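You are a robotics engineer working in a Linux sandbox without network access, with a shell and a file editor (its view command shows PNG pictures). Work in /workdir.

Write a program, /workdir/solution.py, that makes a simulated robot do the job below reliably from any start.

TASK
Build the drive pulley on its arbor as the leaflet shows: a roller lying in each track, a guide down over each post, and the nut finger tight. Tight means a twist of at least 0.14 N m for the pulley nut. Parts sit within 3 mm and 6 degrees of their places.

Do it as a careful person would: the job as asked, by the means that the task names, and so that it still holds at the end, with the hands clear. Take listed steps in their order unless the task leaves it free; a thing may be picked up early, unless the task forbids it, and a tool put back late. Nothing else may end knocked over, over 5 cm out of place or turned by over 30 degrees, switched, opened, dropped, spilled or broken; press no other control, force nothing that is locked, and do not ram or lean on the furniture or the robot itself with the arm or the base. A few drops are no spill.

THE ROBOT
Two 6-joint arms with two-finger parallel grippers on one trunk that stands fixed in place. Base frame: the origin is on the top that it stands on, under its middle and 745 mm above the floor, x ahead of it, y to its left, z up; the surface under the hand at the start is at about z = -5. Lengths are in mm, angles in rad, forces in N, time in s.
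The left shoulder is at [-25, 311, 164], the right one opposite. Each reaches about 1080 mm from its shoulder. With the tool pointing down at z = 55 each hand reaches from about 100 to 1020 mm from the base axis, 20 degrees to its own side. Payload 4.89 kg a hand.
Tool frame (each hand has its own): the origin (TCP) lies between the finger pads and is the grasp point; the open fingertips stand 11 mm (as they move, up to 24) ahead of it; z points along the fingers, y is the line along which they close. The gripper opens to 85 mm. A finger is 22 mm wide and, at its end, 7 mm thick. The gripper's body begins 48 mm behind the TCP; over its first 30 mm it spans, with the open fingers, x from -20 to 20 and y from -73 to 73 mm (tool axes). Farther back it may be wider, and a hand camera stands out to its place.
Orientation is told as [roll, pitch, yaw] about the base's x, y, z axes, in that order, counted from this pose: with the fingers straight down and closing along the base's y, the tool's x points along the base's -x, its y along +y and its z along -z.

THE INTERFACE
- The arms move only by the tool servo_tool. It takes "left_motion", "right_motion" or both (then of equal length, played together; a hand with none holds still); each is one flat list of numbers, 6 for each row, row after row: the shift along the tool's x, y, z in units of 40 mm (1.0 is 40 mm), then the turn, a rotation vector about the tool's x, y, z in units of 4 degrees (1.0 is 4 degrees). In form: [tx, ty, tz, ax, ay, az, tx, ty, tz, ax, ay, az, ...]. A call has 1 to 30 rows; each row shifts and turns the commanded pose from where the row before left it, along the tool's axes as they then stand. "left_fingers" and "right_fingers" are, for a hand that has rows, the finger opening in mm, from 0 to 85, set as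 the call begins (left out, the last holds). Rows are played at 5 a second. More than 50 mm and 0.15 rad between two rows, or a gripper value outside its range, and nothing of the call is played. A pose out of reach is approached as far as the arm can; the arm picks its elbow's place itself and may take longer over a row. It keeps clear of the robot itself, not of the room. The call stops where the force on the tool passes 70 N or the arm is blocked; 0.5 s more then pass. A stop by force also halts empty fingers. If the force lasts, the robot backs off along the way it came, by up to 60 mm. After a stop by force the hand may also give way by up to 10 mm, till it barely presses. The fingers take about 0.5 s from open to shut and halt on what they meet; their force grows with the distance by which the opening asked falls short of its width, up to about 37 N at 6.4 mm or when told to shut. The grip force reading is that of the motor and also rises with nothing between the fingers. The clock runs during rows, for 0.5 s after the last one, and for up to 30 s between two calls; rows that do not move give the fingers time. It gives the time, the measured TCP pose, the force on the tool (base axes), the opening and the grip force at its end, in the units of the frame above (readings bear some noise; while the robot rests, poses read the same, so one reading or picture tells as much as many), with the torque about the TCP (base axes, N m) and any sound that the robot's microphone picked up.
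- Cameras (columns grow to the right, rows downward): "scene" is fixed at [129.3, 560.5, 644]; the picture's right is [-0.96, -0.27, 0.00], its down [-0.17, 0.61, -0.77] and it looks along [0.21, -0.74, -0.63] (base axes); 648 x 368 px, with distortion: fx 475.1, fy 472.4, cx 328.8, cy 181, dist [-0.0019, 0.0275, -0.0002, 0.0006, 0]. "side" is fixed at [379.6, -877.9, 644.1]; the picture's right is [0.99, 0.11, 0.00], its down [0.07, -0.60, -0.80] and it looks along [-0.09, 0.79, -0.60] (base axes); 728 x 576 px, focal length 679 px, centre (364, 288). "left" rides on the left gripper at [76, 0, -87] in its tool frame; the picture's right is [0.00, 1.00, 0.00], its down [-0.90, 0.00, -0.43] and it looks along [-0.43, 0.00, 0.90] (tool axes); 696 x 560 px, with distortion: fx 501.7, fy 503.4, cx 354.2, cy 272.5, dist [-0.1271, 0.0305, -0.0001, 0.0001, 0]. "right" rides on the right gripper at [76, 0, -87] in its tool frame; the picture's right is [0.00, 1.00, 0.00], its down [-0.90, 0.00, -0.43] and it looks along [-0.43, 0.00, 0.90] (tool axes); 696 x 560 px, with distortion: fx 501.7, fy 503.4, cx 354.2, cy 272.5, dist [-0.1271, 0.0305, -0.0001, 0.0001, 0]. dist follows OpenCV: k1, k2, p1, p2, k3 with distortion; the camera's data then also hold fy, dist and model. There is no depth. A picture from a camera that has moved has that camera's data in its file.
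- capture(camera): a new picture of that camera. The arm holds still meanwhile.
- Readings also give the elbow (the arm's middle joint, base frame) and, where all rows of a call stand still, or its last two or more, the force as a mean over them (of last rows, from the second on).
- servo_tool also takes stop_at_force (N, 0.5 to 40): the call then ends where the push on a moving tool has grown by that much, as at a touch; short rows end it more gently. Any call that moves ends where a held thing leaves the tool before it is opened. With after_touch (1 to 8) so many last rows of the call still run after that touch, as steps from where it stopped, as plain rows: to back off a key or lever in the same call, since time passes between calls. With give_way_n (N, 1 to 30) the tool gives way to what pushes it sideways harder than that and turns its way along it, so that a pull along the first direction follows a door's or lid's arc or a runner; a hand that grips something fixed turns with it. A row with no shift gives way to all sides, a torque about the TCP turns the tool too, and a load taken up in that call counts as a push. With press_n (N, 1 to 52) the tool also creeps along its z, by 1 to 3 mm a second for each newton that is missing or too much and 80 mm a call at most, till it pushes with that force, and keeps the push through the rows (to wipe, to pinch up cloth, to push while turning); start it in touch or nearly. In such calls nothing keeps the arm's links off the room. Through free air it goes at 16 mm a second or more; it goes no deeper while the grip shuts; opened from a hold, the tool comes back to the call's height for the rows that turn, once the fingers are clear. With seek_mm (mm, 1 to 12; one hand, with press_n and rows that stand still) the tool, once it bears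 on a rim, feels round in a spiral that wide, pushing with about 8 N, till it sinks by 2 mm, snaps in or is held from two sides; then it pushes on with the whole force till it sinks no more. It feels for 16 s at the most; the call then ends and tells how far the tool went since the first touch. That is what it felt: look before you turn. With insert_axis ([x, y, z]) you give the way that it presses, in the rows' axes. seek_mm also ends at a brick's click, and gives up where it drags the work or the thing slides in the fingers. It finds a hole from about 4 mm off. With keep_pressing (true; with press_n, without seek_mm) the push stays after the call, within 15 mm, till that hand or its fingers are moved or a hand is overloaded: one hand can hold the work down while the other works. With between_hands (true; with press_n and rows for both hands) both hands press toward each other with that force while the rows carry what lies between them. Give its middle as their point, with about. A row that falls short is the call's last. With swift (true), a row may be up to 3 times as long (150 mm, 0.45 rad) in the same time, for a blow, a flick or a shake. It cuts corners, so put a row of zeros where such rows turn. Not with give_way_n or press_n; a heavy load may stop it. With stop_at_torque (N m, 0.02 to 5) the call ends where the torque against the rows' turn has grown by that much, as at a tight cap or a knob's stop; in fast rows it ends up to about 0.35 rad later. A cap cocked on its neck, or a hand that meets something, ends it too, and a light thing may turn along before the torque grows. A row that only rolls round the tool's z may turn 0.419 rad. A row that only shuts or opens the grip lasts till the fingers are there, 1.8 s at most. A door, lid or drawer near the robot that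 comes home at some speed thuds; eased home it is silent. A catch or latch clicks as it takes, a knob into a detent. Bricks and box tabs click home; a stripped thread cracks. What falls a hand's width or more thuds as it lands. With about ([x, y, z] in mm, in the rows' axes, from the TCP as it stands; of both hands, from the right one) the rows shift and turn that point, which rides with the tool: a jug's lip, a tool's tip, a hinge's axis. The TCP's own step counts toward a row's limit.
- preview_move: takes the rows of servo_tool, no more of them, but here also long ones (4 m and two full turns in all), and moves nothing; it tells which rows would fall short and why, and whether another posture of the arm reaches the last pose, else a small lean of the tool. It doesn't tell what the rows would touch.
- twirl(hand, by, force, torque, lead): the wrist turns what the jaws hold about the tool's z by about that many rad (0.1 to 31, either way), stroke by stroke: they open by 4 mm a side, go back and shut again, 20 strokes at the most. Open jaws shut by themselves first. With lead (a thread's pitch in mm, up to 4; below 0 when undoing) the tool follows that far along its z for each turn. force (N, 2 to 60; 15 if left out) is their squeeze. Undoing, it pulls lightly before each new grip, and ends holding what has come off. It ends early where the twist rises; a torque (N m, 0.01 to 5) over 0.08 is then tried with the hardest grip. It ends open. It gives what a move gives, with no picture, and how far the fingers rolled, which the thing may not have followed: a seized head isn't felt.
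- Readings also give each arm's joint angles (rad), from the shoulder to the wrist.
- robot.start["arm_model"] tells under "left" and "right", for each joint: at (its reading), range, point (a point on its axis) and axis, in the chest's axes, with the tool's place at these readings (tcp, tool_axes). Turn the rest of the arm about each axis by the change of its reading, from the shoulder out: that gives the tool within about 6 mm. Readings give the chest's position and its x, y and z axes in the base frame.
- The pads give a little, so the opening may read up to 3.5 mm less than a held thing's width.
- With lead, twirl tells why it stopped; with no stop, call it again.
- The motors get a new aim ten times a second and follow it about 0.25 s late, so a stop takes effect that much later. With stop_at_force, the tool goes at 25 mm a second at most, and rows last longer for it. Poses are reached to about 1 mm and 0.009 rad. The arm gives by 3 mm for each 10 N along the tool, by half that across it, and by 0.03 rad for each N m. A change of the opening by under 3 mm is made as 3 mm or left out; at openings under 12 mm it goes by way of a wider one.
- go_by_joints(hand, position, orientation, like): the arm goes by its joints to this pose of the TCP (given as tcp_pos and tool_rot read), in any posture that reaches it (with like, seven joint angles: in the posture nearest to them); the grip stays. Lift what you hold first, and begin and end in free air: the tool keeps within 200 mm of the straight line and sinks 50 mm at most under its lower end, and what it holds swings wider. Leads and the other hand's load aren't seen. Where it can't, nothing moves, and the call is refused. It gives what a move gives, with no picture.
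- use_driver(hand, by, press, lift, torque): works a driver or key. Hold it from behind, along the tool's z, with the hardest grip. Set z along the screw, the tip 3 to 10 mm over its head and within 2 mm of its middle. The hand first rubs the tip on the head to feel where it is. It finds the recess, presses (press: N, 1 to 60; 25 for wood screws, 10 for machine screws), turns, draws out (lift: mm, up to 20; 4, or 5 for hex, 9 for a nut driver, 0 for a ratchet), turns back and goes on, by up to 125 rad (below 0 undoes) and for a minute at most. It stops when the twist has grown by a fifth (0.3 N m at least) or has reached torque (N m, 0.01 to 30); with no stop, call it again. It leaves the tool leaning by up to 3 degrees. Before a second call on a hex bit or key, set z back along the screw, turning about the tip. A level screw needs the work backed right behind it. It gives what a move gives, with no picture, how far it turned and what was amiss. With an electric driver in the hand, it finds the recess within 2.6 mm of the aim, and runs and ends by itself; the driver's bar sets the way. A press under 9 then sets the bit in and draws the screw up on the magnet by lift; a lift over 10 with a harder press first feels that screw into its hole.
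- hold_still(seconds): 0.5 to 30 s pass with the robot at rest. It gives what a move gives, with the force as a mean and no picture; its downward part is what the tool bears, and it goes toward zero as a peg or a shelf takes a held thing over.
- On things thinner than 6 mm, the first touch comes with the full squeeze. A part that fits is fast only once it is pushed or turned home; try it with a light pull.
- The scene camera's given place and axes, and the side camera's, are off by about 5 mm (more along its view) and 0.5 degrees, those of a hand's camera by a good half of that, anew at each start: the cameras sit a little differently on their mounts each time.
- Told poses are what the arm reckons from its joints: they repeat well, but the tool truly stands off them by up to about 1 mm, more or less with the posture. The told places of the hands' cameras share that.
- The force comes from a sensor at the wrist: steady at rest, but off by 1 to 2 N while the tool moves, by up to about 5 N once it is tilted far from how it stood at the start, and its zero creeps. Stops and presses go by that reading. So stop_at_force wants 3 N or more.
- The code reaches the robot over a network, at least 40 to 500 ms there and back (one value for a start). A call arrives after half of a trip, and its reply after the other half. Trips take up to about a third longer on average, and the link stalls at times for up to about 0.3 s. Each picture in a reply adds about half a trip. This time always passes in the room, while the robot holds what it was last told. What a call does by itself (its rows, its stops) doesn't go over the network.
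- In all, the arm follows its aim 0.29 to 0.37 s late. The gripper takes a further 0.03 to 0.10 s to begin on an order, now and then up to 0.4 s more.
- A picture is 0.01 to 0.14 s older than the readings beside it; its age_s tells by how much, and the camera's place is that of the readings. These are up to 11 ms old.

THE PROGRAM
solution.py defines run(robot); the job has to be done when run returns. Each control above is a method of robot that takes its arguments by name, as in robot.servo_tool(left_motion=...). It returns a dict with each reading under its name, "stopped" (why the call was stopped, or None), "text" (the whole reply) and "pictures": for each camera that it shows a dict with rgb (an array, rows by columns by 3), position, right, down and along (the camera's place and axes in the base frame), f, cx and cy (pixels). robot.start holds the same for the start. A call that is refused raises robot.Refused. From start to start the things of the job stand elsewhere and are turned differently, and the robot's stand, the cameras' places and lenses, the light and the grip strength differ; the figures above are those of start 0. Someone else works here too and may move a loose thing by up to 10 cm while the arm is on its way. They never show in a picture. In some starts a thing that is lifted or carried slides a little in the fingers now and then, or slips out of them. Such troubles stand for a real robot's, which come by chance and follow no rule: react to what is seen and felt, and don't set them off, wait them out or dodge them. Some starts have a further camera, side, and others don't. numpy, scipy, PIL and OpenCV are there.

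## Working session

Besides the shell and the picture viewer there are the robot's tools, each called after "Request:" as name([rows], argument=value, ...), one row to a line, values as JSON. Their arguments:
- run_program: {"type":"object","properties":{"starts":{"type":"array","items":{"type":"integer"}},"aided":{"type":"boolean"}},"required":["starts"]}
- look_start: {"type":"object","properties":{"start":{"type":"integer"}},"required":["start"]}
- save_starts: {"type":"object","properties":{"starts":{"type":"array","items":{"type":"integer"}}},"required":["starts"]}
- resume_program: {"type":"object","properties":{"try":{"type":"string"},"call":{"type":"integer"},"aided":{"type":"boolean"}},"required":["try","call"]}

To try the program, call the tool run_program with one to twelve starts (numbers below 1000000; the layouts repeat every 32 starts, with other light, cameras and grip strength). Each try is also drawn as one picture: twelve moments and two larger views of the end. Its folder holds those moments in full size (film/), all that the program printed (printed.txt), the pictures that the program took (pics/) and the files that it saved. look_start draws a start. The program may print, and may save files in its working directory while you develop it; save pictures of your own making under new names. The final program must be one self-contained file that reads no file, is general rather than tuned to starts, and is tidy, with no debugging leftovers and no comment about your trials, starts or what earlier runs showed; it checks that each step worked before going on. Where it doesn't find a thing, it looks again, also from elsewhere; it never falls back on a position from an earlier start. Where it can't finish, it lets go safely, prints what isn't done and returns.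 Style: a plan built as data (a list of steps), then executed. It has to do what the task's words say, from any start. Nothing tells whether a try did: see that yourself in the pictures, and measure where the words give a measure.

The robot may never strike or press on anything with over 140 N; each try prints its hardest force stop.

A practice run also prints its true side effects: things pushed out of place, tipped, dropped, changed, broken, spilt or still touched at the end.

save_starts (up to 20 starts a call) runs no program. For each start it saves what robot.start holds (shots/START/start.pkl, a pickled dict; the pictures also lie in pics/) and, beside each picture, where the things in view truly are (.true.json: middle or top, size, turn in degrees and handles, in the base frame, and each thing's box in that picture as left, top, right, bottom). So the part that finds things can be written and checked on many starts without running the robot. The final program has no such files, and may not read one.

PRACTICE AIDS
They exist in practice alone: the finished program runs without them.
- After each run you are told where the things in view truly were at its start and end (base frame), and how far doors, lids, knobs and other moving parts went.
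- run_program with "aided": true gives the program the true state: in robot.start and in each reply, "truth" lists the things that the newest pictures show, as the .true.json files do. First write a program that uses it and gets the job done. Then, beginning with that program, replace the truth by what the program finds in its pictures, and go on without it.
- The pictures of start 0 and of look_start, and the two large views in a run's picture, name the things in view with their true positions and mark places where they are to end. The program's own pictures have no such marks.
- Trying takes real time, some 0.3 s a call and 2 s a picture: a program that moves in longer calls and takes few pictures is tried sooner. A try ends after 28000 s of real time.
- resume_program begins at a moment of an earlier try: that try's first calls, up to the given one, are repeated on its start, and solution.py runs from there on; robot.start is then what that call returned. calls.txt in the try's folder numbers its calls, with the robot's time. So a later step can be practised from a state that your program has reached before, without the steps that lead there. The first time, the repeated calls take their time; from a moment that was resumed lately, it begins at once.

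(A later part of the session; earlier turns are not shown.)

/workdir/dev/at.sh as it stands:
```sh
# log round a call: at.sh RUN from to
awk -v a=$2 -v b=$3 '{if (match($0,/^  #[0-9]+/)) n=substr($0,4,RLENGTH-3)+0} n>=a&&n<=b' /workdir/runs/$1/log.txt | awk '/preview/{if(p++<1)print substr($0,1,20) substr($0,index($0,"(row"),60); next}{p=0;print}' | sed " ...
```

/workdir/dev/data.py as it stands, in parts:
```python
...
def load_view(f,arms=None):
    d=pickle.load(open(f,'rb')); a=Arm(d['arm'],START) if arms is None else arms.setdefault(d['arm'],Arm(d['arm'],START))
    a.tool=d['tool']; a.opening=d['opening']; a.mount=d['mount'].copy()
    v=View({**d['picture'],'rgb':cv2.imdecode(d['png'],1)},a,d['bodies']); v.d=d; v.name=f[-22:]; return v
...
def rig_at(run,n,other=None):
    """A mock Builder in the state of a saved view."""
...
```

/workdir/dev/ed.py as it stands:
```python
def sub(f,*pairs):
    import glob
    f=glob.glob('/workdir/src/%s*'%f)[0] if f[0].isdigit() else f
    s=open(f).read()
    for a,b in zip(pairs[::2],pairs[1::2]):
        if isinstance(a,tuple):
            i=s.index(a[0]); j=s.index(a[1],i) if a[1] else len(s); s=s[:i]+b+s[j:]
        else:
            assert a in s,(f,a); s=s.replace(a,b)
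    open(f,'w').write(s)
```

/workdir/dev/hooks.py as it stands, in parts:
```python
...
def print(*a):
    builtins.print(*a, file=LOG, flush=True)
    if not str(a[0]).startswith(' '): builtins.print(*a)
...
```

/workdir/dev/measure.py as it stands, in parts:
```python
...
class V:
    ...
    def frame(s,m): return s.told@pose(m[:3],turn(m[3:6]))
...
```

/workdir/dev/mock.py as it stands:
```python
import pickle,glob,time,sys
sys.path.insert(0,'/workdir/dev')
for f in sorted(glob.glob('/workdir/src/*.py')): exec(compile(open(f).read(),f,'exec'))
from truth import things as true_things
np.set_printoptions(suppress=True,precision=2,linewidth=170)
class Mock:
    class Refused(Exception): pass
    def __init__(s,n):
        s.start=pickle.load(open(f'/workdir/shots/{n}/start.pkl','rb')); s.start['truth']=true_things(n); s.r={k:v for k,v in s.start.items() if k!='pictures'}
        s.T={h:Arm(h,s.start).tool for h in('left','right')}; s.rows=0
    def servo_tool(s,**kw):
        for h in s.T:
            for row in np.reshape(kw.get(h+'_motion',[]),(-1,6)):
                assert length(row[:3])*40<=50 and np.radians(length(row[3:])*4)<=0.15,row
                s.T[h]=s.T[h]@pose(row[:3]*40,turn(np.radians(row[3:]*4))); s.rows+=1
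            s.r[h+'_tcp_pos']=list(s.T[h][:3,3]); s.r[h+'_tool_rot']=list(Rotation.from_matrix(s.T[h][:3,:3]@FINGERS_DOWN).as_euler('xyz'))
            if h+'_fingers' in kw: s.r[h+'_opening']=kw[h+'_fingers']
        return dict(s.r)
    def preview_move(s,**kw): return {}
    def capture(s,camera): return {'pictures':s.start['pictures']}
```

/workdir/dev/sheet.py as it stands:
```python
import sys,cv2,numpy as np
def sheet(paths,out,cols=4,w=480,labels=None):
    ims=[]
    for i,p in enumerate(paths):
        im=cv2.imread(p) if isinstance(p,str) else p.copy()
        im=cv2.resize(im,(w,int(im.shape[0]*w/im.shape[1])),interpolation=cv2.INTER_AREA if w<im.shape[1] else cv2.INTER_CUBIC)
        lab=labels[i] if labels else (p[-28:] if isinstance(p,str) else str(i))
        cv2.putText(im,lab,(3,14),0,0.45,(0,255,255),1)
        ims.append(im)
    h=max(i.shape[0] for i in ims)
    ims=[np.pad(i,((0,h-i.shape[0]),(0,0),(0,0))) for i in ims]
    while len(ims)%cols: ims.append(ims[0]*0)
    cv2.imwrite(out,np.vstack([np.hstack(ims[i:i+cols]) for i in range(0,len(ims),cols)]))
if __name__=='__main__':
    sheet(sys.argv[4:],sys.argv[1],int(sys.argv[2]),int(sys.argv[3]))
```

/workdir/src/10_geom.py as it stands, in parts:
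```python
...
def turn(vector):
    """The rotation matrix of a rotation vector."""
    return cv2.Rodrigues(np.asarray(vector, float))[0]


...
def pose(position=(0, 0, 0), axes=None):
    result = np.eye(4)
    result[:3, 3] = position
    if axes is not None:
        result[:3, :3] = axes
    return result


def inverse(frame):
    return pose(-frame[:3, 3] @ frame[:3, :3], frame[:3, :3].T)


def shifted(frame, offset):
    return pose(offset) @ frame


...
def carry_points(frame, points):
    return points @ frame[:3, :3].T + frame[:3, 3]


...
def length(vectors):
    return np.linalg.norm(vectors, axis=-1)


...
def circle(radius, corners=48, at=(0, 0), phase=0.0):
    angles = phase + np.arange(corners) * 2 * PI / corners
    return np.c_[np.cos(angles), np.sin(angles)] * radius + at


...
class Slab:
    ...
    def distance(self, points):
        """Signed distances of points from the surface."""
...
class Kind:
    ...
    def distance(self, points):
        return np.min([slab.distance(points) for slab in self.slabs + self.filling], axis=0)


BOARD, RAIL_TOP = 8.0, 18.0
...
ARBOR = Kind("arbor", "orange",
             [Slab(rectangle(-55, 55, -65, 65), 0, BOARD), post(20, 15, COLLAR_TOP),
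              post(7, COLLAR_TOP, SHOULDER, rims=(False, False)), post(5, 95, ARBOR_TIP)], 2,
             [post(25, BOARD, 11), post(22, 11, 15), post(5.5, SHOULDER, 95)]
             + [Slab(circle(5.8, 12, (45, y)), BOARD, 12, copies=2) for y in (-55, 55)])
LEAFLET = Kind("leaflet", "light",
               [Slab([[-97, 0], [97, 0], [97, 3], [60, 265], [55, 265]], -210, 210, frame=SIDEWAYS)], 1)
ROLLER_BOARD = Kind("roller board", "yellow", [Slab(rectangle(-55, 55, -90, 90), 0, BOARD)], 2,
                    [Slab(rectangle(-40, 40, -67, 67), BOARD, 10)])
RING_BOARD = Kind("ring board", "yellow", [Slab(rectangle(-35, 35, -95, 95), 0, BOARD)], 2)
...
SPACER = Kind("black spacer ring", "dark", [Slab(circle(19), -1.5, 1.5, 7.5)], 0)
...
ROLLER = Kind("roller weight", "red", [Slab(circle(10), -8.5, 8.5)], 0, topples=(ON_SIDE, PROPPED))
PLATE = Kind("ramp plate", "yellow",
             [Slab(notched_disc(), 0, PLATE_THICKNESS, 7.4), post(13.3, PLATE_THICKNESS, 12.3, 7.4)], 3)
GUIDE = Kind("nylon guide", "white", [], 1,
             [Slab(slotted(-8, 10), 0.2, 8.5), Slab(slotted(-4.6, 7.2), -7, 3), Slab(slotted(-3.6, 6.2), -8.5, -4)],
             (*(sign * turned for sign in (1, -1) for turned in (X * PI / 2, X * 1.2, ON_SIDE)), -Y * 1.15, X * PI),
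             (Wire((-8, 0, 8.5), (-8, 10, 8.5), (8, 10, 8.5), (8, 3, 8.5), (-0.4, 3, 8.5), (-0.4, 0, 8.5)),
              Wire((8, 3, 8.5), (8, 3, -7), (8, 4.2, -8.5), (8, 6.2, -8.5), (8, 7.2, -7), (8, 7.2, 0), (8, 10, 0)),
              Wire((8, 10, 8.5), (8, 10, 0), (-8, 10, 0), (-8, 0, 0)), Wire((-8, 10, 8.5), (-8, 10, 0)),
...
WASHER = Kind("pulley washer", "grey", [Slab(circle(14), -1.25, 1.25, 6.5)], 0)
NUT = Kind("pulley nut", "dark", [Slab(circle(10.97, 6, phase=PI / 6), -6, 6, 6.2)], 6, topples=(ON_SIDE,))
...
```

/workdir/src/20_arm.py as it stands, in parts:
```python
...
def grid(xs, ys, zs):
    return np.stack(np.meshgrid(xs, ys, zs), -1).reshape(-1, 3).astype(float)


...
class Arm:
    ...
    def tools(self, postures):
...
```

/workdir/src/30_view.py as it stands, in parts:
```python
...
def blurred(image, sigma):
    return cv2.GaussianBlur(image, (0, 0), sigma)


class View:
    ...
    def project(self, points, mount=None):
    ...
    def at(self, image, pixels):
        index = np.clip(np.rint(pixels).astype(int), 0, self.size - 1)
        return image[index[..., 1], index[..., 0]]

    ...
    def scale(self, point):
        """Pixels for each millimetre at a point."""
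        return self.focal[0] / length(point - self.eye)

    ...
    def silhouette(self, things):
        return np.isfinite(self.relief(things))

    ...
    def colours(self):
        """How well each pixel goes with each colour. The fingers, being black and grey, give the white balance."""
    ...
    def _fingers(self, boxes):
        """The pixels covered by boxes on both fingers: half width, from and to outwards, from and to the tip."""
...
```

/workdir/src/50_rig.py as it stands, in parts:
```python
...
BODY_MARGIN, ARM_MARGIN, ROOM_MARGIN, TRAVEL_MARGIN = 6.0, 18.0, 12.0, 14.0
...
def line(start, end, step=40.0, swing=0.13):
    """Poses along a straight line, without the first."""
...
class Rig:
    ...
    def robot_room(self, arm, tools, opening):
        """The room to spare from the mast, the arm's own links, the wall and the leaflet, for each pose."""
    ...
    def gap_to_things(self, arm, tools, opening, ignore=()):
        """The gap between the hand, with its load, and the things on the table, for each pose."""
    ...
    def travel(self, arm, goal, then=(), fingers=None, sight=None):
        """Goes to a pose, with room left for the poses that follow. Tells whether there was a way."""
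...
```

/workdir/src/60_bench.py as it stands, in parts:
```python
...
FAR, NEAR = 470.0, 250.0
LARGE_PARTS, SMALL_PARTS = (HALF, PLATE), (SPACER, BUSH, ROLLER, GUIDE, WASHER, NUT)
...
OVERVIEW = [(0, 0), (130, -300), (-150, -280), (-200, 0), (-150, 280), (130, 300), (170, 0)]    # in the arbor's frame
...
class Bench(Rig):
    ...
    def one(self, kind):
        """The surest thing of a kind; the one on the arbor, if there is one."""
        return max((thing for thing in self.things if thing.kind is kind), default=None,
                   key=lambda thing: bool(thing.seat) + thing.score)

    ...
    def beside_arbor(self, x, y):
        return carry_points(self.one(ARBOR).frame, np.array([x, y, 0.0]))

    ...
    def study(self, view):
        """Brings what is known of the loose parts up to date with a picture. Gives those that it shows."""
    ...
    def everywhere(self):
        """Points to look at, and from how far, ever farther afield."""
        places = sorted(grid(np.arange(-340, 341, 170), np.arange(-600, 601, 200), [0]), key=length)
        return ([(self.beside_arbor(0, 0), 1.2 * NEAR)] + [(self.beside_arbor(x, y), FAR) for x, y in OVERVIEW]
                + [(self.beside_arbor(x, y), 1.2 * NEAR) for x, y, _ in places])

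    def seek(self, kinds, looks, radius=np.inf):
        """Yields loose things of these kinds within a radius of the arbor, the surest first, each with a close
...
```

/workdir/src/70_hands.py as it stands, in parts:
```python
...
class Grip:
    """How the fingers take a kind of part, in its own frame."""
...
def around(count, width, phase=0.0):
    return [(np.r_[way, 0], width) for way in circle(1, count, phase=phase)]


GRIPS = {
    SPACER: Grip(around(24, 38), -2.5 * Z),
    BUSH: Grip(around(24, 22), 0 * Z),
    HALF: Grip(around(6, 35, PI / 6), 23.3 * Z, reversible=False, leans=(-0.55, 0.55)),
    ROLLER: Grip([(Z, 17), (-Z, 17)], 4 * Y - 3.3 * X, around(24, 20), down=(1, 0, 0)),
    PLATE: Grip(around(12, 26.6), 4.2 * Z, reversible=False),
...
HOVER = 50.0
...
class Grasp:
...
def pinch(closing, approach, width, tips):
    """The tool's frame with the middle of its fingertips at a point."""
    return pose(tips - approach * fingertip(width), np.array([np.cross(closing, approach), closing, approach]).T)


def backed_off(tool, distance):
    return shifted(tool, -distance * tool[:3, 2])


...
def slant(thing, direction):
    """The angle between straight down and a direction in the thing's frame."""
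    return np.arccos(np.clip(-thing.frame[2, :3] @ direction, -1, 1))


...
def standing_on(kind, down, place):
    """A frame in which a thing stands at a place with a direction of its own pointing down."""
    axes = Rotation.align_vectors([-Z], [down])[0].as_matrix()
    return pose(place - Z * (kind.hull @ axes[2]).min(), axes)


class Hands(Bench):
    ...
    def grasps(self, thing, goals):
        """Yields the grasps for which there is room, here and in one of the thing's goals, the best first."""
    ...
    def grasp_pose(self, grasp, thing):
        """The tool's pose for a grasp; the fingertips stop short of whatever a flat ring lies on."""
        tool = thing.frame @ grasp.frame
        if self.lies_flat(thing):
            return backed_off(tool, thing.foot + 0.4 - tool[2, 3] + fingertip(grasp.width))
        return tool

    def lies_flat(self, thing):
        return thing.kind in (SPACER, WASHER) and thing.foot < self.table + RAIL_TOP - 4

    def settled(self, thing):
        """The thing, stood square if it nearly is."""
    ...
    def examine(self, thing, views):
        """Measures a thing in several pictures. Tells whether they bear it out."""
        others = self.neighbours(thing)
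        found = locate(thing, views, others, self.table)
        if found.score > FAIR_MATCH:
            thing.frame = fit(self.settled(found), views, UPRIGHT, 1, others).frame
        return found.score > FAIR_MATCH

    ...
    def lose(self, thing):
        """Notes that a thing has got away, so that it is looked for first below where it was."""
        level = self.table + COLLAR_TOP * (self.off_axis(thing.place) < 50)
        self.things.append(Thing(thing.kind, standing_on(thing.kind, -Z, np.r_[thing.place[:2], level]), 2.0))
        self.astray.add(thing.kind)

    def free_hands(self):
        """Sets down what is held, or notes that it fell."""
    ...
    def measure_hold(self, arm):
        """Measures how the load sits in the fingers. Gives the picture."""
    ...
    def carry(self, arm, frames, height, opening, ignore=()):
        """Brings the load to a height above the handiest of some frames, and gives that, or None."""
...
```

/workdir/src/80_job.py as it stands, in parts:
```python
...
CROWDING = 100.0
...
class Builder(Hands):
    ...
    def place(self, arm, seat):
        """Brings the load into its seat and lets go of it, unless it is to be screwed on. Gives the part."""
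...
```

View /tmp/a.png

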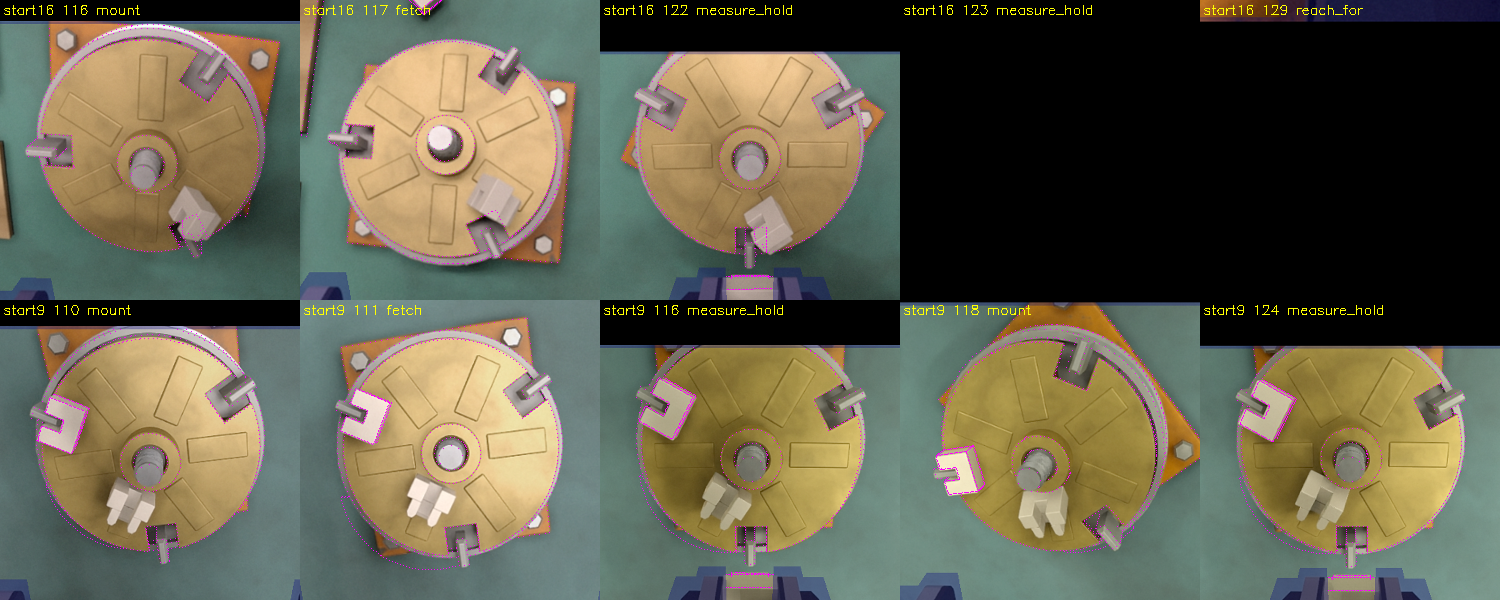

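```bash
cd /workdir/dev; cat > /tmp/t.py <<'E'
from data import *
def stats(v,m):
    white = v.smooth[v._fingers([(8, 2.5, 9.5, -30, -8)])].mean(0) * [1, 1, 1.04]
    l=np.log(blurred(v.smooth,.8)*white.mean()/white+4); a=np.c_[(l[...,0]-l[...,1])[m],(l[...,2]-l[...,1])[m],l[...,1][m]-np.median(l[v.open,1])]
    return np.median(a,0)
for r,n in [('026_start16',116),('026_start16',117),('026_start16',126),('026_start9',111),('026_start9',116),('026_start9',118),('026_start21',125),('026_start13',138),('026_start10',142),('025_start7',87),('025_start4',101)]:
    b,arm,v=rig_at(r,n); ts=[t for t in v.d['truth'] if 'guide' in t['name'] and t['centre'][2]>50]
    if not ts: continue
    t=max(ts,key=lambda t:t['tilt']); c=np.array(t['centre']); m=np.zeros(v.open.shape,np.uint8); cv2.circle(m,tuple(v.project(c).astype(int).tolist()),int(8*v.scale(c)),1,-1)
    pl=v.silhouette([t for t in b.things if t.kind is PLATE and t.seat])
    print(r,n,t['tilt'],'guide',stats(v,m>0),'%.2f'%v.colours['white'][m>0].mean(),'plate',stats(v,pl),'mat',stats(v,v.open&(v.colours['mat']>.5)))
E
./py /tmp/t.py; python vk.py 026_start65 weight 50 300 78 79 >/dev/null;  cp /tmp/a.png /tmp/b1.png; python vk.py 026_start9 nut 25 300 178 179; python -c "
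import cv2,numpy as np
a=[cv2.imread('/tmp/%s.png'%k) for k in ('b1','a')]; cv2.imwrite('/tmp/a.png',np.hstack(a))"; sh at.sh 026_start16 384 390 260
```

```text
026_start16 116 65 guide [ 0.03 -0.01  0.36] 0.69 plate [ 0.16 -0.48  0.17] mat [-0.5  -0.03 -0.08]
026_start16 117 65 guide [ 0.04 -0.06  0.49] 0.79 plate [ 0.15 -0.4   0.48] mat [-0.46 -0.09 -0.06]
026_start16 126 65 guide [0.07 0.03 0.33] 0.62 plate [ 0.18 -0.36  0.26] mat [-0.43  0.01 -0.05]
026_start9 111 90 guide [ 0.08 -0.06  0.59] 0.89 plate [ 0.18 -0.44  0.5 ] mat [-0.26 -0.01 -0.02]
026_start9 116 90 guide [ 0.05 -0.04  0.09] 0.47 plate [ 0.15 -0.67 -0.04] mat [-0.31  0.14  0.  ]
026_start9 118 66 guide [ 0.14 -0.1   0.35] 0.56 plate [ 0.24 -0.8   0.02] mat [-0.23  0.04 -0.01]
026_start21 125 90 guide [-0.   -0.01  0.48] 0.78 plate [ 0.12 -0.62  0.27] mat [-0.31  0.07 -0.01]
026_start10 142 0 guide [ 0.02 -0.07  0.6 ] 0.74 plate [ 0.15 -0.89  0.14] mat [-0.35 -0.   -0.01]
025_start7 87 0 guide [ 0.11 -0.04  0.33] 0.56 plate [ 0.22 -0.57 -0.05] mat [-0.37 -0.01  0.01]
025_start4 101 0 guide [-0.03  0.03  0.53] 0.75 plate [ 0.08 -0.46  0.49] mat [-0.28  0.11 -0.03]
  #385 left 1  [256.6, 14.6, 33.8] F [-1.7, -0.2, 12.3] o 19.6  
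  #386 left 10 {'saf': 4.0} [256.5, 14.4, 33.1] F [-1.5, -1.1, 1.9] o 19.6  3 : TOUCH 
  #387 left 3 {'left': 31.6} [256.6, 14.4, 33.5] F [-1.4, -1.0, 1.6] o 31.7  
  #388 left 6  [252.1, -15.6, 54.3] F [-1.1, -0.6, 1.4] o 31.7  {'left hand out of reach, approached as far as the arm can': 'row 5 (row 5: the arm would meet the other arm; short by 12.0 mm and 0.0 rad)'}
! #388 v77 set_down: the arm fell short
  #390 left 11 {'left': 85.0} [377.4, -136.3, 141.3] F [-0.3, -1.6, 0.4] o 85.1  
  view 78 left mount
 > measure_stack arbor [-0.16  0.1   0.  ] 0.0 pulley half [-0.11  0.12  0.  ] 0.0
 > sits roller weight False m 0.29 c 0.00 off [0.32 0.39 0.  ]
```

View /tmp/a.png

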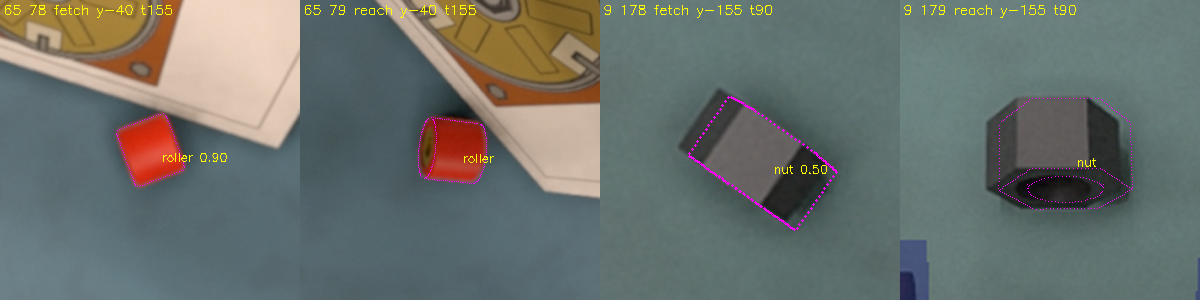

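```bash
cd /workdir/dev; sh at.sh 026_start21 158 185 150 | grep -v '#\|stack\|> take\|> fetch\|view'| head -12; cat > /tmp/p.py <<'E'
from ed import sub
sub('50','''(thing.distance(whole[..., :3]) - whole[..., 3]).min(1) - ROOM_MARGIN)''','''(thing.distance(bulk[..., :3]) - bulk[..., 3]).min(1) - ROOM_MARGIN)''',
'''        for thing in self.things:
            if thing.kind is LEAFLET:
''','''        for thing in self.things:
            if thing.kind is LEAFLET:
                bulk = whole[:, whole[0, :, 3] > 0]
''')
sub('60','''        self.astray = set()    # the kinds of which a part has got away
        self.tried = []        # the tool's poses in all grasps so far''','''        self.astray = {}    # the kinds of which a part has got away, and over which spot
        self.tried = []     # the tool's poses in all grasps so far''',
'key=lambda thing: bool(thing.seat) + thing.score)','key=lambda thing: (bool(thing.seat), thing.score))',
'self.astray.intersection(kinds, SMALL_PARTS)','set(self.astray).intersection(kinds, SMALL_PARTS)',
'WALL_BEHIND_ARBOR = 500.0\n','WALL_BEHIND_ARBOR = 500.0\nCROWDING = 100.0\n',
('    def everywhere(','    def seek('),'''    def round_arbor(self, *kinds):
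        """Yields the loose things of these kinds that lie on the pulley or close by it."""
        return self.seek(kinds, [(self.beside_arbor(0, 0), 1.1 * NEAR)] * 3, CROWDING)

    def anywhere(self, kind):
        """Yields the loose things of a kind, looking for them ever farther afield."""
        places = sorted(grid(np.arange(-340, 341, 170), np.arange(-600, 601, 200), [0]), key=length)
        looks = [(self.beside_arbor(x, y), FAR) for x, y in OVERVIEW]
        if kind in self.astray:
            yield from self.round_arbor(kind)
            looks.insert(0, (self.astray[kind], 1.2 * NEAR))
        yield from self.seek([kind], looks + [(self.beside_arbor(x, y), 1.2 * NEAR) for x, y, _ in places])

''')
sub('70','''    down: tuple = (0, 0, -1)
''','''    asides: tuple = (0.0,)   # how far off the middle of the pads it may be held
    down: tuple = (0, 0, -1)
''','Grip(around(24, 38), -2.5 * Z)','Grip(around(24, 38), -2.5 * Z, asides=(0, -6.5, 6.5))','Grip(around(24, 28), -4 * Z)','Grip(around(24, 28), -4 * Z, asides=(0, -6.5, 6.5))',
('    for guise, (closing, width), lean in','def shifting_grasps'),'''    for guise, (closing, width), lean, aside in itertools.product(guises, grip.closings, grip.leans, grip.asides):
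        tips = grip.tips + (11 * lean + aside) * np.cross(closing, straight)
        tool = pinch(closing, turn(closing * lean) @ straight, width, tips)
        if slant(thing, (guise @ tool)[:3, 2]) < 0.85:
            cost = 4 * slant(thing, guise[:3, :3] @ straight) + 0.6 * abs(aside)
            yield Grasp(arm, guise @ tool, width, cost, inverse(tool), straight, True)


''',
('                for depth in (4.5, 1.5','def standing_on'),'''                for depth, aside in itertools.product((4.5, 1.5, -1.0), asides):
                    tool = pinch(closing, approach, width, depth * approach + aside * across)
                    yield Grasp(arm, tool, width, cost + 0.2 * (4.5 - depth) ** 2 + 0.6 * abs(aside), inverse(tool),
                                down, False)


''','''            for down, still_to_do in sides + [''','''            across = np.cross(closing, approach)
            flat_sided = thing.kind is GUIDE or max(abs(closing[2]), abs(across[2])) > 0.9
            asides = (0, -6.5, 6.5, -11.5, 11.5)[:5 if flat_sided else 3]
            for down, still_to_do in sides + [''','cost = (12 + still_to_do','cost = (10 + still_to_do',
('        way = np.array([backed_off(tool, back) for back in (0, 3,','        lifted = np.array('),'''        if self.gap_to_things(arm, tool[None], grasp.width, ignore=[thing]) < 0.1:
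            return False
        way = np.array([backed_off(tool, back) for back in (0, 3, 7, 12, 20, 32, HOVER)])
        room = self.robot_room(arm, way[[0, -1]], grasp.width + 14).min()
        last = standing_on(thing.kind, grasp.down, Z * self.table) @ grasp.frame
        fall = 0.0 if grasp.fitting else max(0.0, 0.7 - self.gap_to_things(arm, last[None], grasp.width, self.things)[0])
        if room < 0 or fall > 4:
            return False
''','''        if not choices or self.gap_to_things(arm, way[:1], grasp.width, ignore=[thing]) < 0.1:''','''        if not choices:''',
'grasp.cost += 1.5 * (3.1 - ease) + 0.1 * max(0.0, 15 - room) + 2 * hidden','grasp.cost += 1.5 * (3.1 - ease + fall) + 0.1 * max(0.0, 15 - room) + 2 * hidden',
('    def grasp_pose(','    def settled('),'''    def grasp_pose(self, grasp, thing):
        """The tool's pose for a grasp; for a ring that is off its rail, that from which it feels its way."""
        tool = thing.frame @ grasp.frame
        return backed_off(tool, 0.5 - GRIPS[thing.kind].tips[2]) if self.off_its_rail(thing) else tool

    def off_its_rail(self, thing):
        return thing.kind in RINGS and (abs(thing.foot - self.table - RAIL_TOP) > 5 or abs(thing.frame[2, 2]) < 0.99)

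''','''        if thing.kind in (SPACER, WASHER) and not self.lies_flat(thing):''','''        if thing.kind in RINGS and not self.off_its_rail(thing):''',
'''        if self.lies_flat(thing):
            tool = self.feel''','''        if self.off_its_rail(thing):
            tool = self.feel''','backed_off(tool, -4.5), tool[:3, 2]) > 8:','backed_off(tool, -6.5), tool[:3, 2]) > 7:',
('    def lose(','    def free_hands('),'''    def lose(self, thing):
        self.astray[thing.kind] = np.r_[thing.place[:2], self.table]

''',
('            rest = self.carry(arm, rests, 25.0','                tool = rest @ inverse'),'''            rest = self.carry(arm, rests, HOVER, opening)
            if rest is not None and self.is_bare(spot, self.measure_hold(arm), arm.held):
''','''    def set_down(''','''    @staticmethod
    def is_bare(spot, view, load):
        """Whether a picture shows nothing but the mat round a spot."""
        pixels = view.project(spot + grid(range(-24, 25, 3), range(-24, 25, 3), [0]))
        shown = view.at(view.open & ~view.silhouette([load]), pixels)
        return np.sum(view.at(view.colours["mat"], pixels[shown]) < 0.15) < 12

    def set_down(''','line(arm.tool, shifted(tool, 15 * Z)))','line(arm.tool, shifted(tool, 24 * Z), 15))',
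'pose(8 * Z) @ tools @ pose(-back * Z)','pose(10 * Z) @ tools @ pose(-back * Z)',
'self.travel(arm, raised[k], [tools[k]])','self.travel(arm, raised[k], [tools[k], backed_off(tools[k], HOVER)])')
sub('45','kind in (SPACER, WASHER) else BOARD','kind in RINGS else BOARD','BOARDS = (ARBOR, RING_BOARD, ROLLER_BOARD)','BOARDS, RINGS = (ARBOR, RING_BOARD, ROLLER_BOARD), (SPACER, WASHER)')
sub('80','CROWDING = 100.0\n','','self.seek((ROLLER, GUIDE, NUT), [(self.beside_arbor(0, 0), 1.1 * NEAR)] * 3, CROWDING)','self.round_arbor(ROLLER, GUIDE, NUT)',
'self.seek([seat.kind], self.everywhere())','self.anywhere(seat.kind)')
E
./py /tmp/p.py; cat > gr.py <<'E'
from data import *
# gr.py run:view[,view]:KIND ... : examine + plan grasps
for a in sys.argv[1:]:
    r,ns,k=a.split(':'); k=globals()[k]; ns=[int(n) for n in ns.split(',')]
    b,arm,v=rig_at(r,ns[0]); b.astray[k]=0; b.things=[t for t in b.things if t.score<2]
    seen=[t for t in b.study(v) if t.kind is k]
    if not seen: print(a,'not seen'); continue
    t=min(seen,key=lambda t:length(v.project(t.place)-v.centre))
    vs=[v]+[load_view('/workdir/runs/%s/v%03d.pkl'%(r,n)) for n in ns[1:]]
    ok=b.examine(t,vs); t0=time.time()
    g=list(itertools.islice(b.grasps(t,()),2))
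    print(a,ok,t.place,t.frame[2,:3],'leaflet %.1f'%b.one(LEAFLET).distance(carry_points(t.frame,k.hull)).min(),'%.0fs'%(time.time()-t0),[(x.arm.name,round(float(x.cost),1),x.opening,x.fitting,x.hold[:3,3]) for x in g])
E
./py gr.py 026_start12:31,32:SPACER 026_start17:36,37:SPACER 026_start18:39,40:SPACER 026_start19:30,31:SPACER 025_start8:34,31:SPACER 026_start65:78,79:ROLLER 026_start9:178,179:NUT 026_start16:125,126:GUIDE 025_start7:88,89:GUIDE 025_start23:109,110:GUIDE 025_start20:36,37:BUSH
```

```text
 > sits pulley half False m 0.02 c -0.02 off [-0.16 -0.1   0.  ]
 > study half[229 -63  -6]0.59 roller[ 193 -153    3]0.82 roller[446 -54   4]0.78 roller[ 259 -203    3]0.73
 > study plate[278  38  -5]0.71 half[230 -65  -5]0.57 roller[ 194 -153    4]0.86 roller[ 260 -203    4]0.78
 > locate pulley half [230.65 -65.56  -4.03] up [ 0.03 -0.06  1.  ] 0.71
 > locate pulley half [230.56 -65.47  -4.31] up [ 0.03 -0.06  1.  ] 0.59
 > reach_for pulley half [230.44 -65.18  -4.38] moved [ 0.62 -0.46  0.22] [-0. -0. -1.] foot 1.7 m 0.59 ('right', (0.1), 49, True)
 > measure_hold [-0.01 -0.19  0.01] [-0.1  0.  -0.2]
 > sink True off goal [ 0.23 -0.23 29.83]
026_start12:31,32:SPACER True [ 376.4  -271.26   -0.36] [ 0.05 -0.25  0.97] leaflet 129.9 0s [('right', 1.1, 52, True, array([ 0. ,  0. , 20.1])), ('right', 1.1, 52, True, array([ 0. ,  0. , 20.1]))]
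026_start17:36,37:SPACER True [368.02 -63.66   1.77] [0.02 0.2  0.98] leaflet 176.6 0s [('right', 0.9, 52, True, array([ 0. ,  0. , 20.1])), ('right', 0.9, 52, True, array([ 0. ,  0. , 20.1]))]
026_start18:39,40:SPACER True [ 400.26 -149.3     5.02] [ 0.23 -0.06  0.97] leaflet 177.3 0s [('right', 1.1, 52, True, array([ 0. ,  0. , 20.1])), ('right', 1.2, 52, True, array([ 0. ,  0. , 20.1]))]
026_start19:30,31:SPACER True [ 374.07 -114.79   -0.05] [ 0.28 -0.04  0.96] leaflet 104.3 0s [('right', 1.4, 52, True, array([ 0. ,  0. , 20.1])), ('right', 1.4, 52, True, array([ 0. ,  0. , 20.1]))]
025_start8:34,31:SPACER True [328.71 -71.52   3.49] [-0.21 -0.08  0.97] leaflet 106.8 0s [('left', 1.0, 52, True, array([ 0. ,  0. , 20.1])), ('left', 1.0, 52, True, array([ 0. ,  0. , 20.1]))]
026_start65:78,79:ROLLER True [ 555.16 -171.62    0.93] [-0.98  0.21 -0.  ] leaflet 0.9 2s [('right', 2.6, 26, True, array([ 4.  ,  0.  , 27.32])), ('right', 3.1, 31, True, array([ 4.  ,  0.  , 27.32]))]
026_start9:178,179:NUT True [426.34  98.7    6.64] [-1.  0. -0.] leaflet 133.8 1s [('left', 19.2, 35, False, array([-0.  ,  0.  , 22.45])), ('right', 20.4, 35, False, array([ 0.  ,  0.  , 22.45]))]
026_start16:125,126:GUIDE True [ 376.7  -103.2    72.34] [-0.01  0.9   0.44] leaflet 181.2 1s [('left', 15.4, 30, False, array([ 0.  ,  0.  , 22.52])), ('right', 16.7, 30, False, array([ 0.  ,  0.  , 22.52]))]
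025_start7:88,89:GUIDE True [299.94  99.18   8.05] [ 1.  0. -0.] leaflet 268.6 0s [('right', 17.1, 34, False, array([ 0. ,  0. , 22.5])), ('left', 18.2, 34, False, array([ 0. ,  0. , 22.5]))]
025_start23:109,110:GUIDE True [337.46  81.62   4.77] [0.92 0.01 0.4 ] leaflet 173.4 1s [('right', 15.5, 34, False, array([ 0. ,  0. , 22.5])), ('right', 16.2, 34, False, array([-0. ,  0. , 22.5]))]
025_start20:36,37:BUSH True [ 264.86 -390.5    14.29] [-0.9  -0.01  0.44] leaflet 167.2 1s [('left', 14.0, 36, False, array([-0. , -0. , 19.4])), ('left', 14.3, 36, False, array([ 0. ,  0. , 19.4]))]
```

```bash
cd /workdir; ls; wc -l src/*; cat dev/build.sh; cat src/80_job.py
```

```text
bak
dev
log.txt
pics
runs
shots
solution.py
src
start0
view
  258 src/10_geom.py
  163 src/20_arm.py
  137 src/30_view.py
   88 src/40_fit.py
  157 src/45_find.py
  252 src/50_rig.py
  165 src/60_bench.py
  337 src/70_hands.py
  270 src/80_job.py
 1827 total
cd /workdir; cat src/*.py dev/hooks.py | sed "s/^DROP = .*/DROP = ${1:-0}/" > solution.py; python -c "import solution"; rm -rf __pycache__


# ---------------------------------------------------------------- the job

ATTEMPTS = 8
NUT_TORQUE = 0.25
PRESSES = {HALF: (HUB_TOP, 28, (38, 52, 52)), GUIDE: (8.5, 12.5, (12, 25))}    # height, opening, forces
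PECKED = (HALF, ROLLER, GUIDE)    # rubbing these would wrest them from the fingers or turn the pulley along
PECKS = [(0, 0.9), (0, -0.9), (1.1, 0), (-1.1, 0), (0, 1.8), (0, -1.8), (2.3, 0), (-2.3, 0)]


@dataclass(eq=False)
class Seat:
    """Where a part belongs, and how it gets there."""
    kind: Kind
    host: Kind                    # what it is lined up with
    frame: np.ndarray             # in the host's frame
    turns: int = 24               # how many ways round the upright it may sit
    release: tuple = (-3, 4.5)    # between which heights above the seat it may be let go
    push: float = TOUCH           # the force that it may take to get it that far
    spread: float = 10.0          # how far the fingers may open there
    finish: object = None         # what takes it home from there
    signs: tuple = (0.35, 0.28)   # how well its edges and its colour show, at the least, once it sits

    @property
    def on_shaft(self):
        return not self.frame[:2, 3].any()


class Builder(Hands):
    """Puts the pulley together."""

    @property
    def stack(self):
        return [thing for thing in self.things if thing.seat or thing.kind is ARBOR]

    def seat_frames(self, seat):
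        frame = self.one(seat.host).frame @ seat.frame
        if seat.on_shaft:
            frame[:2, 3] = self.one(ARBOR).place[:2]
        return [nudged(frame, np.r_[0, 0, 0, Z * k * 2 * PI / seat.turns]) for k in range(seat.turns)]

    def nearest_seat(self, seat, thing):
        return min(self.seat_frames(seat), key=lambda frame: np.linalg.norm((frame - thing.frame)[:3, :3]))

    def perform(self, action, *arguments):
        """Carries a step out, beginning afresh after each setback."""
        used = 0
        while True:
            try:
                self.free_hands()
                return action(self, *arguments)
            except Setback as setback:
                used += setback.gravity
                if used >= ATTEMPTS:
                    raise

    def make_room(self):
        """Moves aside the small parts that the pulley half would cover or hem in."""
        for _ in range(10):
            arm = self.take_one(self.round_arbor(ROLLER, GUIDE, NUT))
            if not arm:
                return
            self.set_down(arm)

    def mount(self, seat):
        part = self.found_in(seat) or self.place(self.fetch(seat), seat)
        if seat.finish:
            seat.finish(self, self.active, part)
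        if not any(self.sits(part, view) for view in self.views_of(part)):
            self.things.remove(part)
            self.lose(part)
            raise Setback(f"the {seat.kind.name} does not sit as it should")

    def found_in(self, seat):
        """The part that an earlier attempt left in a seat, or that fell into it, or None."""
        for thing in self.stack:
            if thing.seat is seat:
                return thing
        part = Thing(seat.kind, self.seat_frames(seat)[0], seat=seat)
        if seat.kind in self.astray and all(self.sits(part, view) for view in self.views_of(part, at_hand=False)):
            self.things = [thing for thing in self.things if thing not in self.loose(seat.kind) or not thing.overlaps(part)]
            self.things.append(part)
            return part
        return None

    def take_one(self, finds, goals=()):
        """Takes up the first of the finds that can be grasped. Gives the arm, or None."""
        for thing, view in finds:
            grasp = self.reach_for(thing, [view], goals)
            if grasp:
                self.take(thing, grasp)
                return grasp.arm
        return None

    def fetch(self, seat):
        """Takes up a part the way it is to be fitted, if need be after turning it on the table. Gives the arm."""
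        for _ in range(4):
            arm = self.take_one(self.anywhere(seat.kind), self.seat_frames(seat))
            if not arm:
                raise Setback(f"no {seat.kind.name} was found within reach", ATTEMPTS / 2)
            if arm.grasp.fitting:
                return arm
            self.set_down(arm)
        raise Setback(f"the {seat.kind.name} could not be brought the right way up")

    def views_of(self, part, at_hand=True):
        """Yields pictures of a part on the arbor, from the hand as it stands and then from other sides."""
        views = [self.snap(self.active)] if at_hand else []
        yield from views
        for _ in range(2):
            view = self.look_at(part.place, 0.8 * NEAR, unlike=[view.eye for view in views] + [part.place + Z])
            if not view:
                raise Setback(f"the seat of the {part.kind.name} cannot be seen")
            views.append(view)
            yield view

    def sits(self, part, view):
        """Whether a picture shows a part in its seat."""
        self.measure_stack(view)
        others, seat = self.neighbours(part), self.nearest_seat(part.seat, part)
        found = fit(Thing(part.kind, seat), [view], 0.3 * ON_LEVEL, 2, others)
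        offset = inverse(seat) @ found.frame
        askew = length(turn_of(offset[:3, :3]) * [1, 1, part.kind in (PLATE, GUIDE)])
        seen, (edges, standing_out) = evidence(found, view, others), part.seat.signs
        return (seen.edges > edges and seen.standing_out > standing_out and seen.in_sight > 0.3
                and length(offset[:3, 3]) < 2.8 and askew < 0.12)

    def measure_stack(self, view, load=()):
        for thing in self.stack:
            if thing.kind in (ARBOR, HALF, PLATE):
                others = self.neighbours(thing) + list(load)
                for reach in (1.5,) if thing.kind is ARBOR else (4, 1.2):
                    thing.frame = fit(thing, [view], ON_LEVEL * [0.1, 0.1, 0, 0, 0, 0.1 * reach], reach, others).frame
            else:
                thing.frame = self.nearest_seat(thing.seat, thing)

    def place(self, arm, seat):
        """Brings the load into its seat and lets go of it, unless it is to be screwed on. Gives the part."""
        frames, opening = self.seat_frames(seat), arm.grasp.width + seat.spread
        drop = self.table + ARBOR_TIP + 16 - Thing(seat.kind, frames[0]).foot
        if self.carry(arm, frames, drop, opening, self.stack) is None:
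            raise Setback(f"there is no way to bring the {seat.kind.name} to its seat")
        self.measure_stack(self.measure_hold(arm), [arm.held])
        part = Thing(seat.kind, self.nearest_seat(seat, arm.held), seat=seat)
        goal = part.frame @ inverse(arm.load.frame)
        self.move(arm, line(arm.tool, shifted(goal, (drop - 3) * Z)))
        down = self.sink(arm, goal, seat) or (self.peck if seat.kind in PECKED else self.wriggle)(arm, goal, seat)
        if not down and seat.kind is not HALF:    # the half would take the bush along if it were lifted
            self.withdraw(arm, goal[2, 3] + drop - arm.tool[2, 3], Z)
            raise Setback(f"the {seat.kind.name} would not go down")
        self.things.append(part)
        if seat.kind is NUT:
            arm.load = None
        else:
            self.let_go(arm, opening, goal[2, 3] + drop + 4 - arm.tool[2, 3], Z)
        return part

    def sink(self, arm, goal, seat):
        """Lowers the load till it bears on something. Tells whether it got deep enough."""
        self.advance(arm, shifted(goal, seat.release[0] * Z), force=seat.push, slow=200 if seat.on_shaft else 24)
        self.check_hold(arm)
        return arm.tool[2, 3] < goal[2, 3] + seat.release[1]

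    def wriggle(self, arm, goal, seat):
        """Feels round for the way on, wherever a ring catches on the shaft."""
        for _ in range(4):
            self.play(arm, [arm.aim] * 3, press_n=10, seek_mm=3, insert_axis=(-arm.aim[2, :3]).tolist())
            arm.reckon_aim_pressed()
            if self.sink(arm, pose([*arm.tool[:2, 3], goal[2, 3]], goal[:3, :3]), seat):
                return True
        return False

    def peck(self, arm, goal, seat):
        """Lifts the load and tries a little to each side."""
        for across, along in PECKS:
            aside = shifted(goal, across * np.cross(goal[:3, 1], Z) + along * goal[:3, 1])
            self.move(arm, [shifted(arm.aim, 5 * Z), shifted(aside, (arm.tool[2, 3] + 4 - goal[2, 3]) * Z)])
            if self.sink(arm, aside, seat):
                return True
        return False

    def press_home(self, arm, part):
        """Feels how high a part sits, and pushes it down with a fingertip on either side of what it slides on."""
        top, opening, forces = PRESSES[part.kind]
        tool = pinch(unit(arm.tool[:3, 1] * [1, 1, 0]), -Z, opening, part.place + top * Z)
        height = self.table + ARBOR_TIP + 40 - tool[2, 3]
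        if not self.travel(arm, shifted(tool, height * Z), [tool], opening):
            raise Setback(f"there is no way to press on the {part.kind.name}")
        proud = self.advance(arm, shifted(tool, -2 * Z), slow=part.seat.release[1] + 5) - 2
        for force in forces:
            if proud < 1:
                break
            self.play(arm, [arm.aim] * 28, press_n=force)
            arm.reckon_aim_pressed()
            proud = arm.tool[2, 3] - tool[2, 3]
        self.withdraw(arm, tool[2, 3] + height + 10 - arm.aim[2, 3])
        if proud > 2.4:
            raise Setback(f"the {part.kind.name} would not go home", 2)

    def tighten(self, arm, nut):
        """Turns the nut till it has stood the twist twice running, and is down on the washer."""
        level, firm = nut.place[2] + GRIPS[NUT].tips[2] + fingertip(19), 0
        if arm.tool[2, 3] > level + 25:
            self.advance(arm, pose([*nut.place[:2], level + 4], arm.aim[:3, :3]))
        for _ in range(7):
            reply = self.note(self.robot.twirl(hand=arm.name, by=12, torque=NUT_TORQUE, lead=THREAD_PITCH))
            arm.aim, proud = arm.tool, arm.tool[2, 3] - level
            firm = firm + 1 if "torque asked for" in (reply["stopped"] or "") else 0
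            if firm == 2 or proud < -6:
                break
        self.let_go(arm, 32, 60, Z)
        if firm < 2 or proud > 5:
            raise Setback("the nut did not come tight on the washer")

    def clear_away(self):
        """Raises both hands, and makes sure that all that shows of the pulley still sits as it should."""
        view = self.look_at(self.one(NUT).place, NEAR, unlike=[self.one(NUT).place + Z])
        for part in self.stack:
            if part.kind in (PLATE, GUIDE, NUT) and not (view and self.sits(part, view)):
                if not any(self.sits(part, other) for other in self.views_of(part, at_hand=False)):
                    raise Setback(f"the {part.kind.name} no longer sits as it should", ATTEMPTS)

    def give_up(self):
        """Sets down what is held, as far as that can be done."""
        try:
            self.perform(Builder.free_hands)
        except Setback as setback:
            print(f"A part is still in the hand: {setback}.")


def on_half(angle, radius, height, axes=None):
    return spun(angle) @ pose([radius, 0, height], axes)


PLAN = [
    ("find the arbor", Builder.find_arbor),
    ("find the leaflet's stand", Builder.find_surroundings),
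    ("calibrate the hand cameras", Builder.calibrate),
    ("look the table over", Builder.survey),
    ("make room round the arbor", Builder.make_room),
    ("put the spacer ring on the arbor", Builder.mount, Seat(SPACER, ARBOR, pose(31.8 * Z), release=(-4, 9))),
    ("put the bush on the spacer ring", Builder.mount, Seat(BUSH, ARBOR, pose(50.5 * Z), release=(-4, 9), signs=(0.19, -1))),
    ("press the pulley half onto the bush", Builder.mount,
     Seat(HALF, ARBOR, pose(33.3 * Z), release=(24, 33), push=12, finish=Builder.press_home)),
    *[(f"lay a roller in track {k + 1}", Builder.mount,
       Seat(ROLLER, HALF, on_half((k + 0.5) * PI / 3, 29, TRACK_FLOOR + 10, turn(Z * PI / 2) @ turn(ON_SIDE)),
            turns=1, release=(5.5, 7.5), push=4, spread=3)) for k in range(6)],
    ("put the ramp plate on", Builder.mount, Seat(PLATE, HALF, pose(34.5 * Z), turns=3)),
    *[(f"push a guide down over post {k + 1}", Builder.mount,
       Seat(GUIDE, HALF, on_half(k * 2 * PI / 3, 41.5, 36.8), turns=1, push=7, finish=Builder.press_home))
      for k in range(3)],
    ("put the washer on", Builder.mount, Seat(WASHER, ARBOR, pose(81.3 * Z), release=(-4, 7))),
    ("screw the nut on finger tight", Builder.mount,
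     Seat(NUT, ARBOR, pose(88.6 * Z), release=(6, 17), finish=Builder.tighten)),
    ("clear the hands away and check the pulley", Builder.clear_away),
]


def run(robot):
    builder = Builder(robot)
    for number, (words, *step) in enumerate(PLAN):
        try:
            builder.perform(*step)
        except Setback as setback:
            print(f"Could not {words}: {setback}.")
            builder.give_up()
            print("Not done: " + "; ".join(words for words, *_ in PLAN[number:]) + ".")
            return
    print("The pulley is built.")
```

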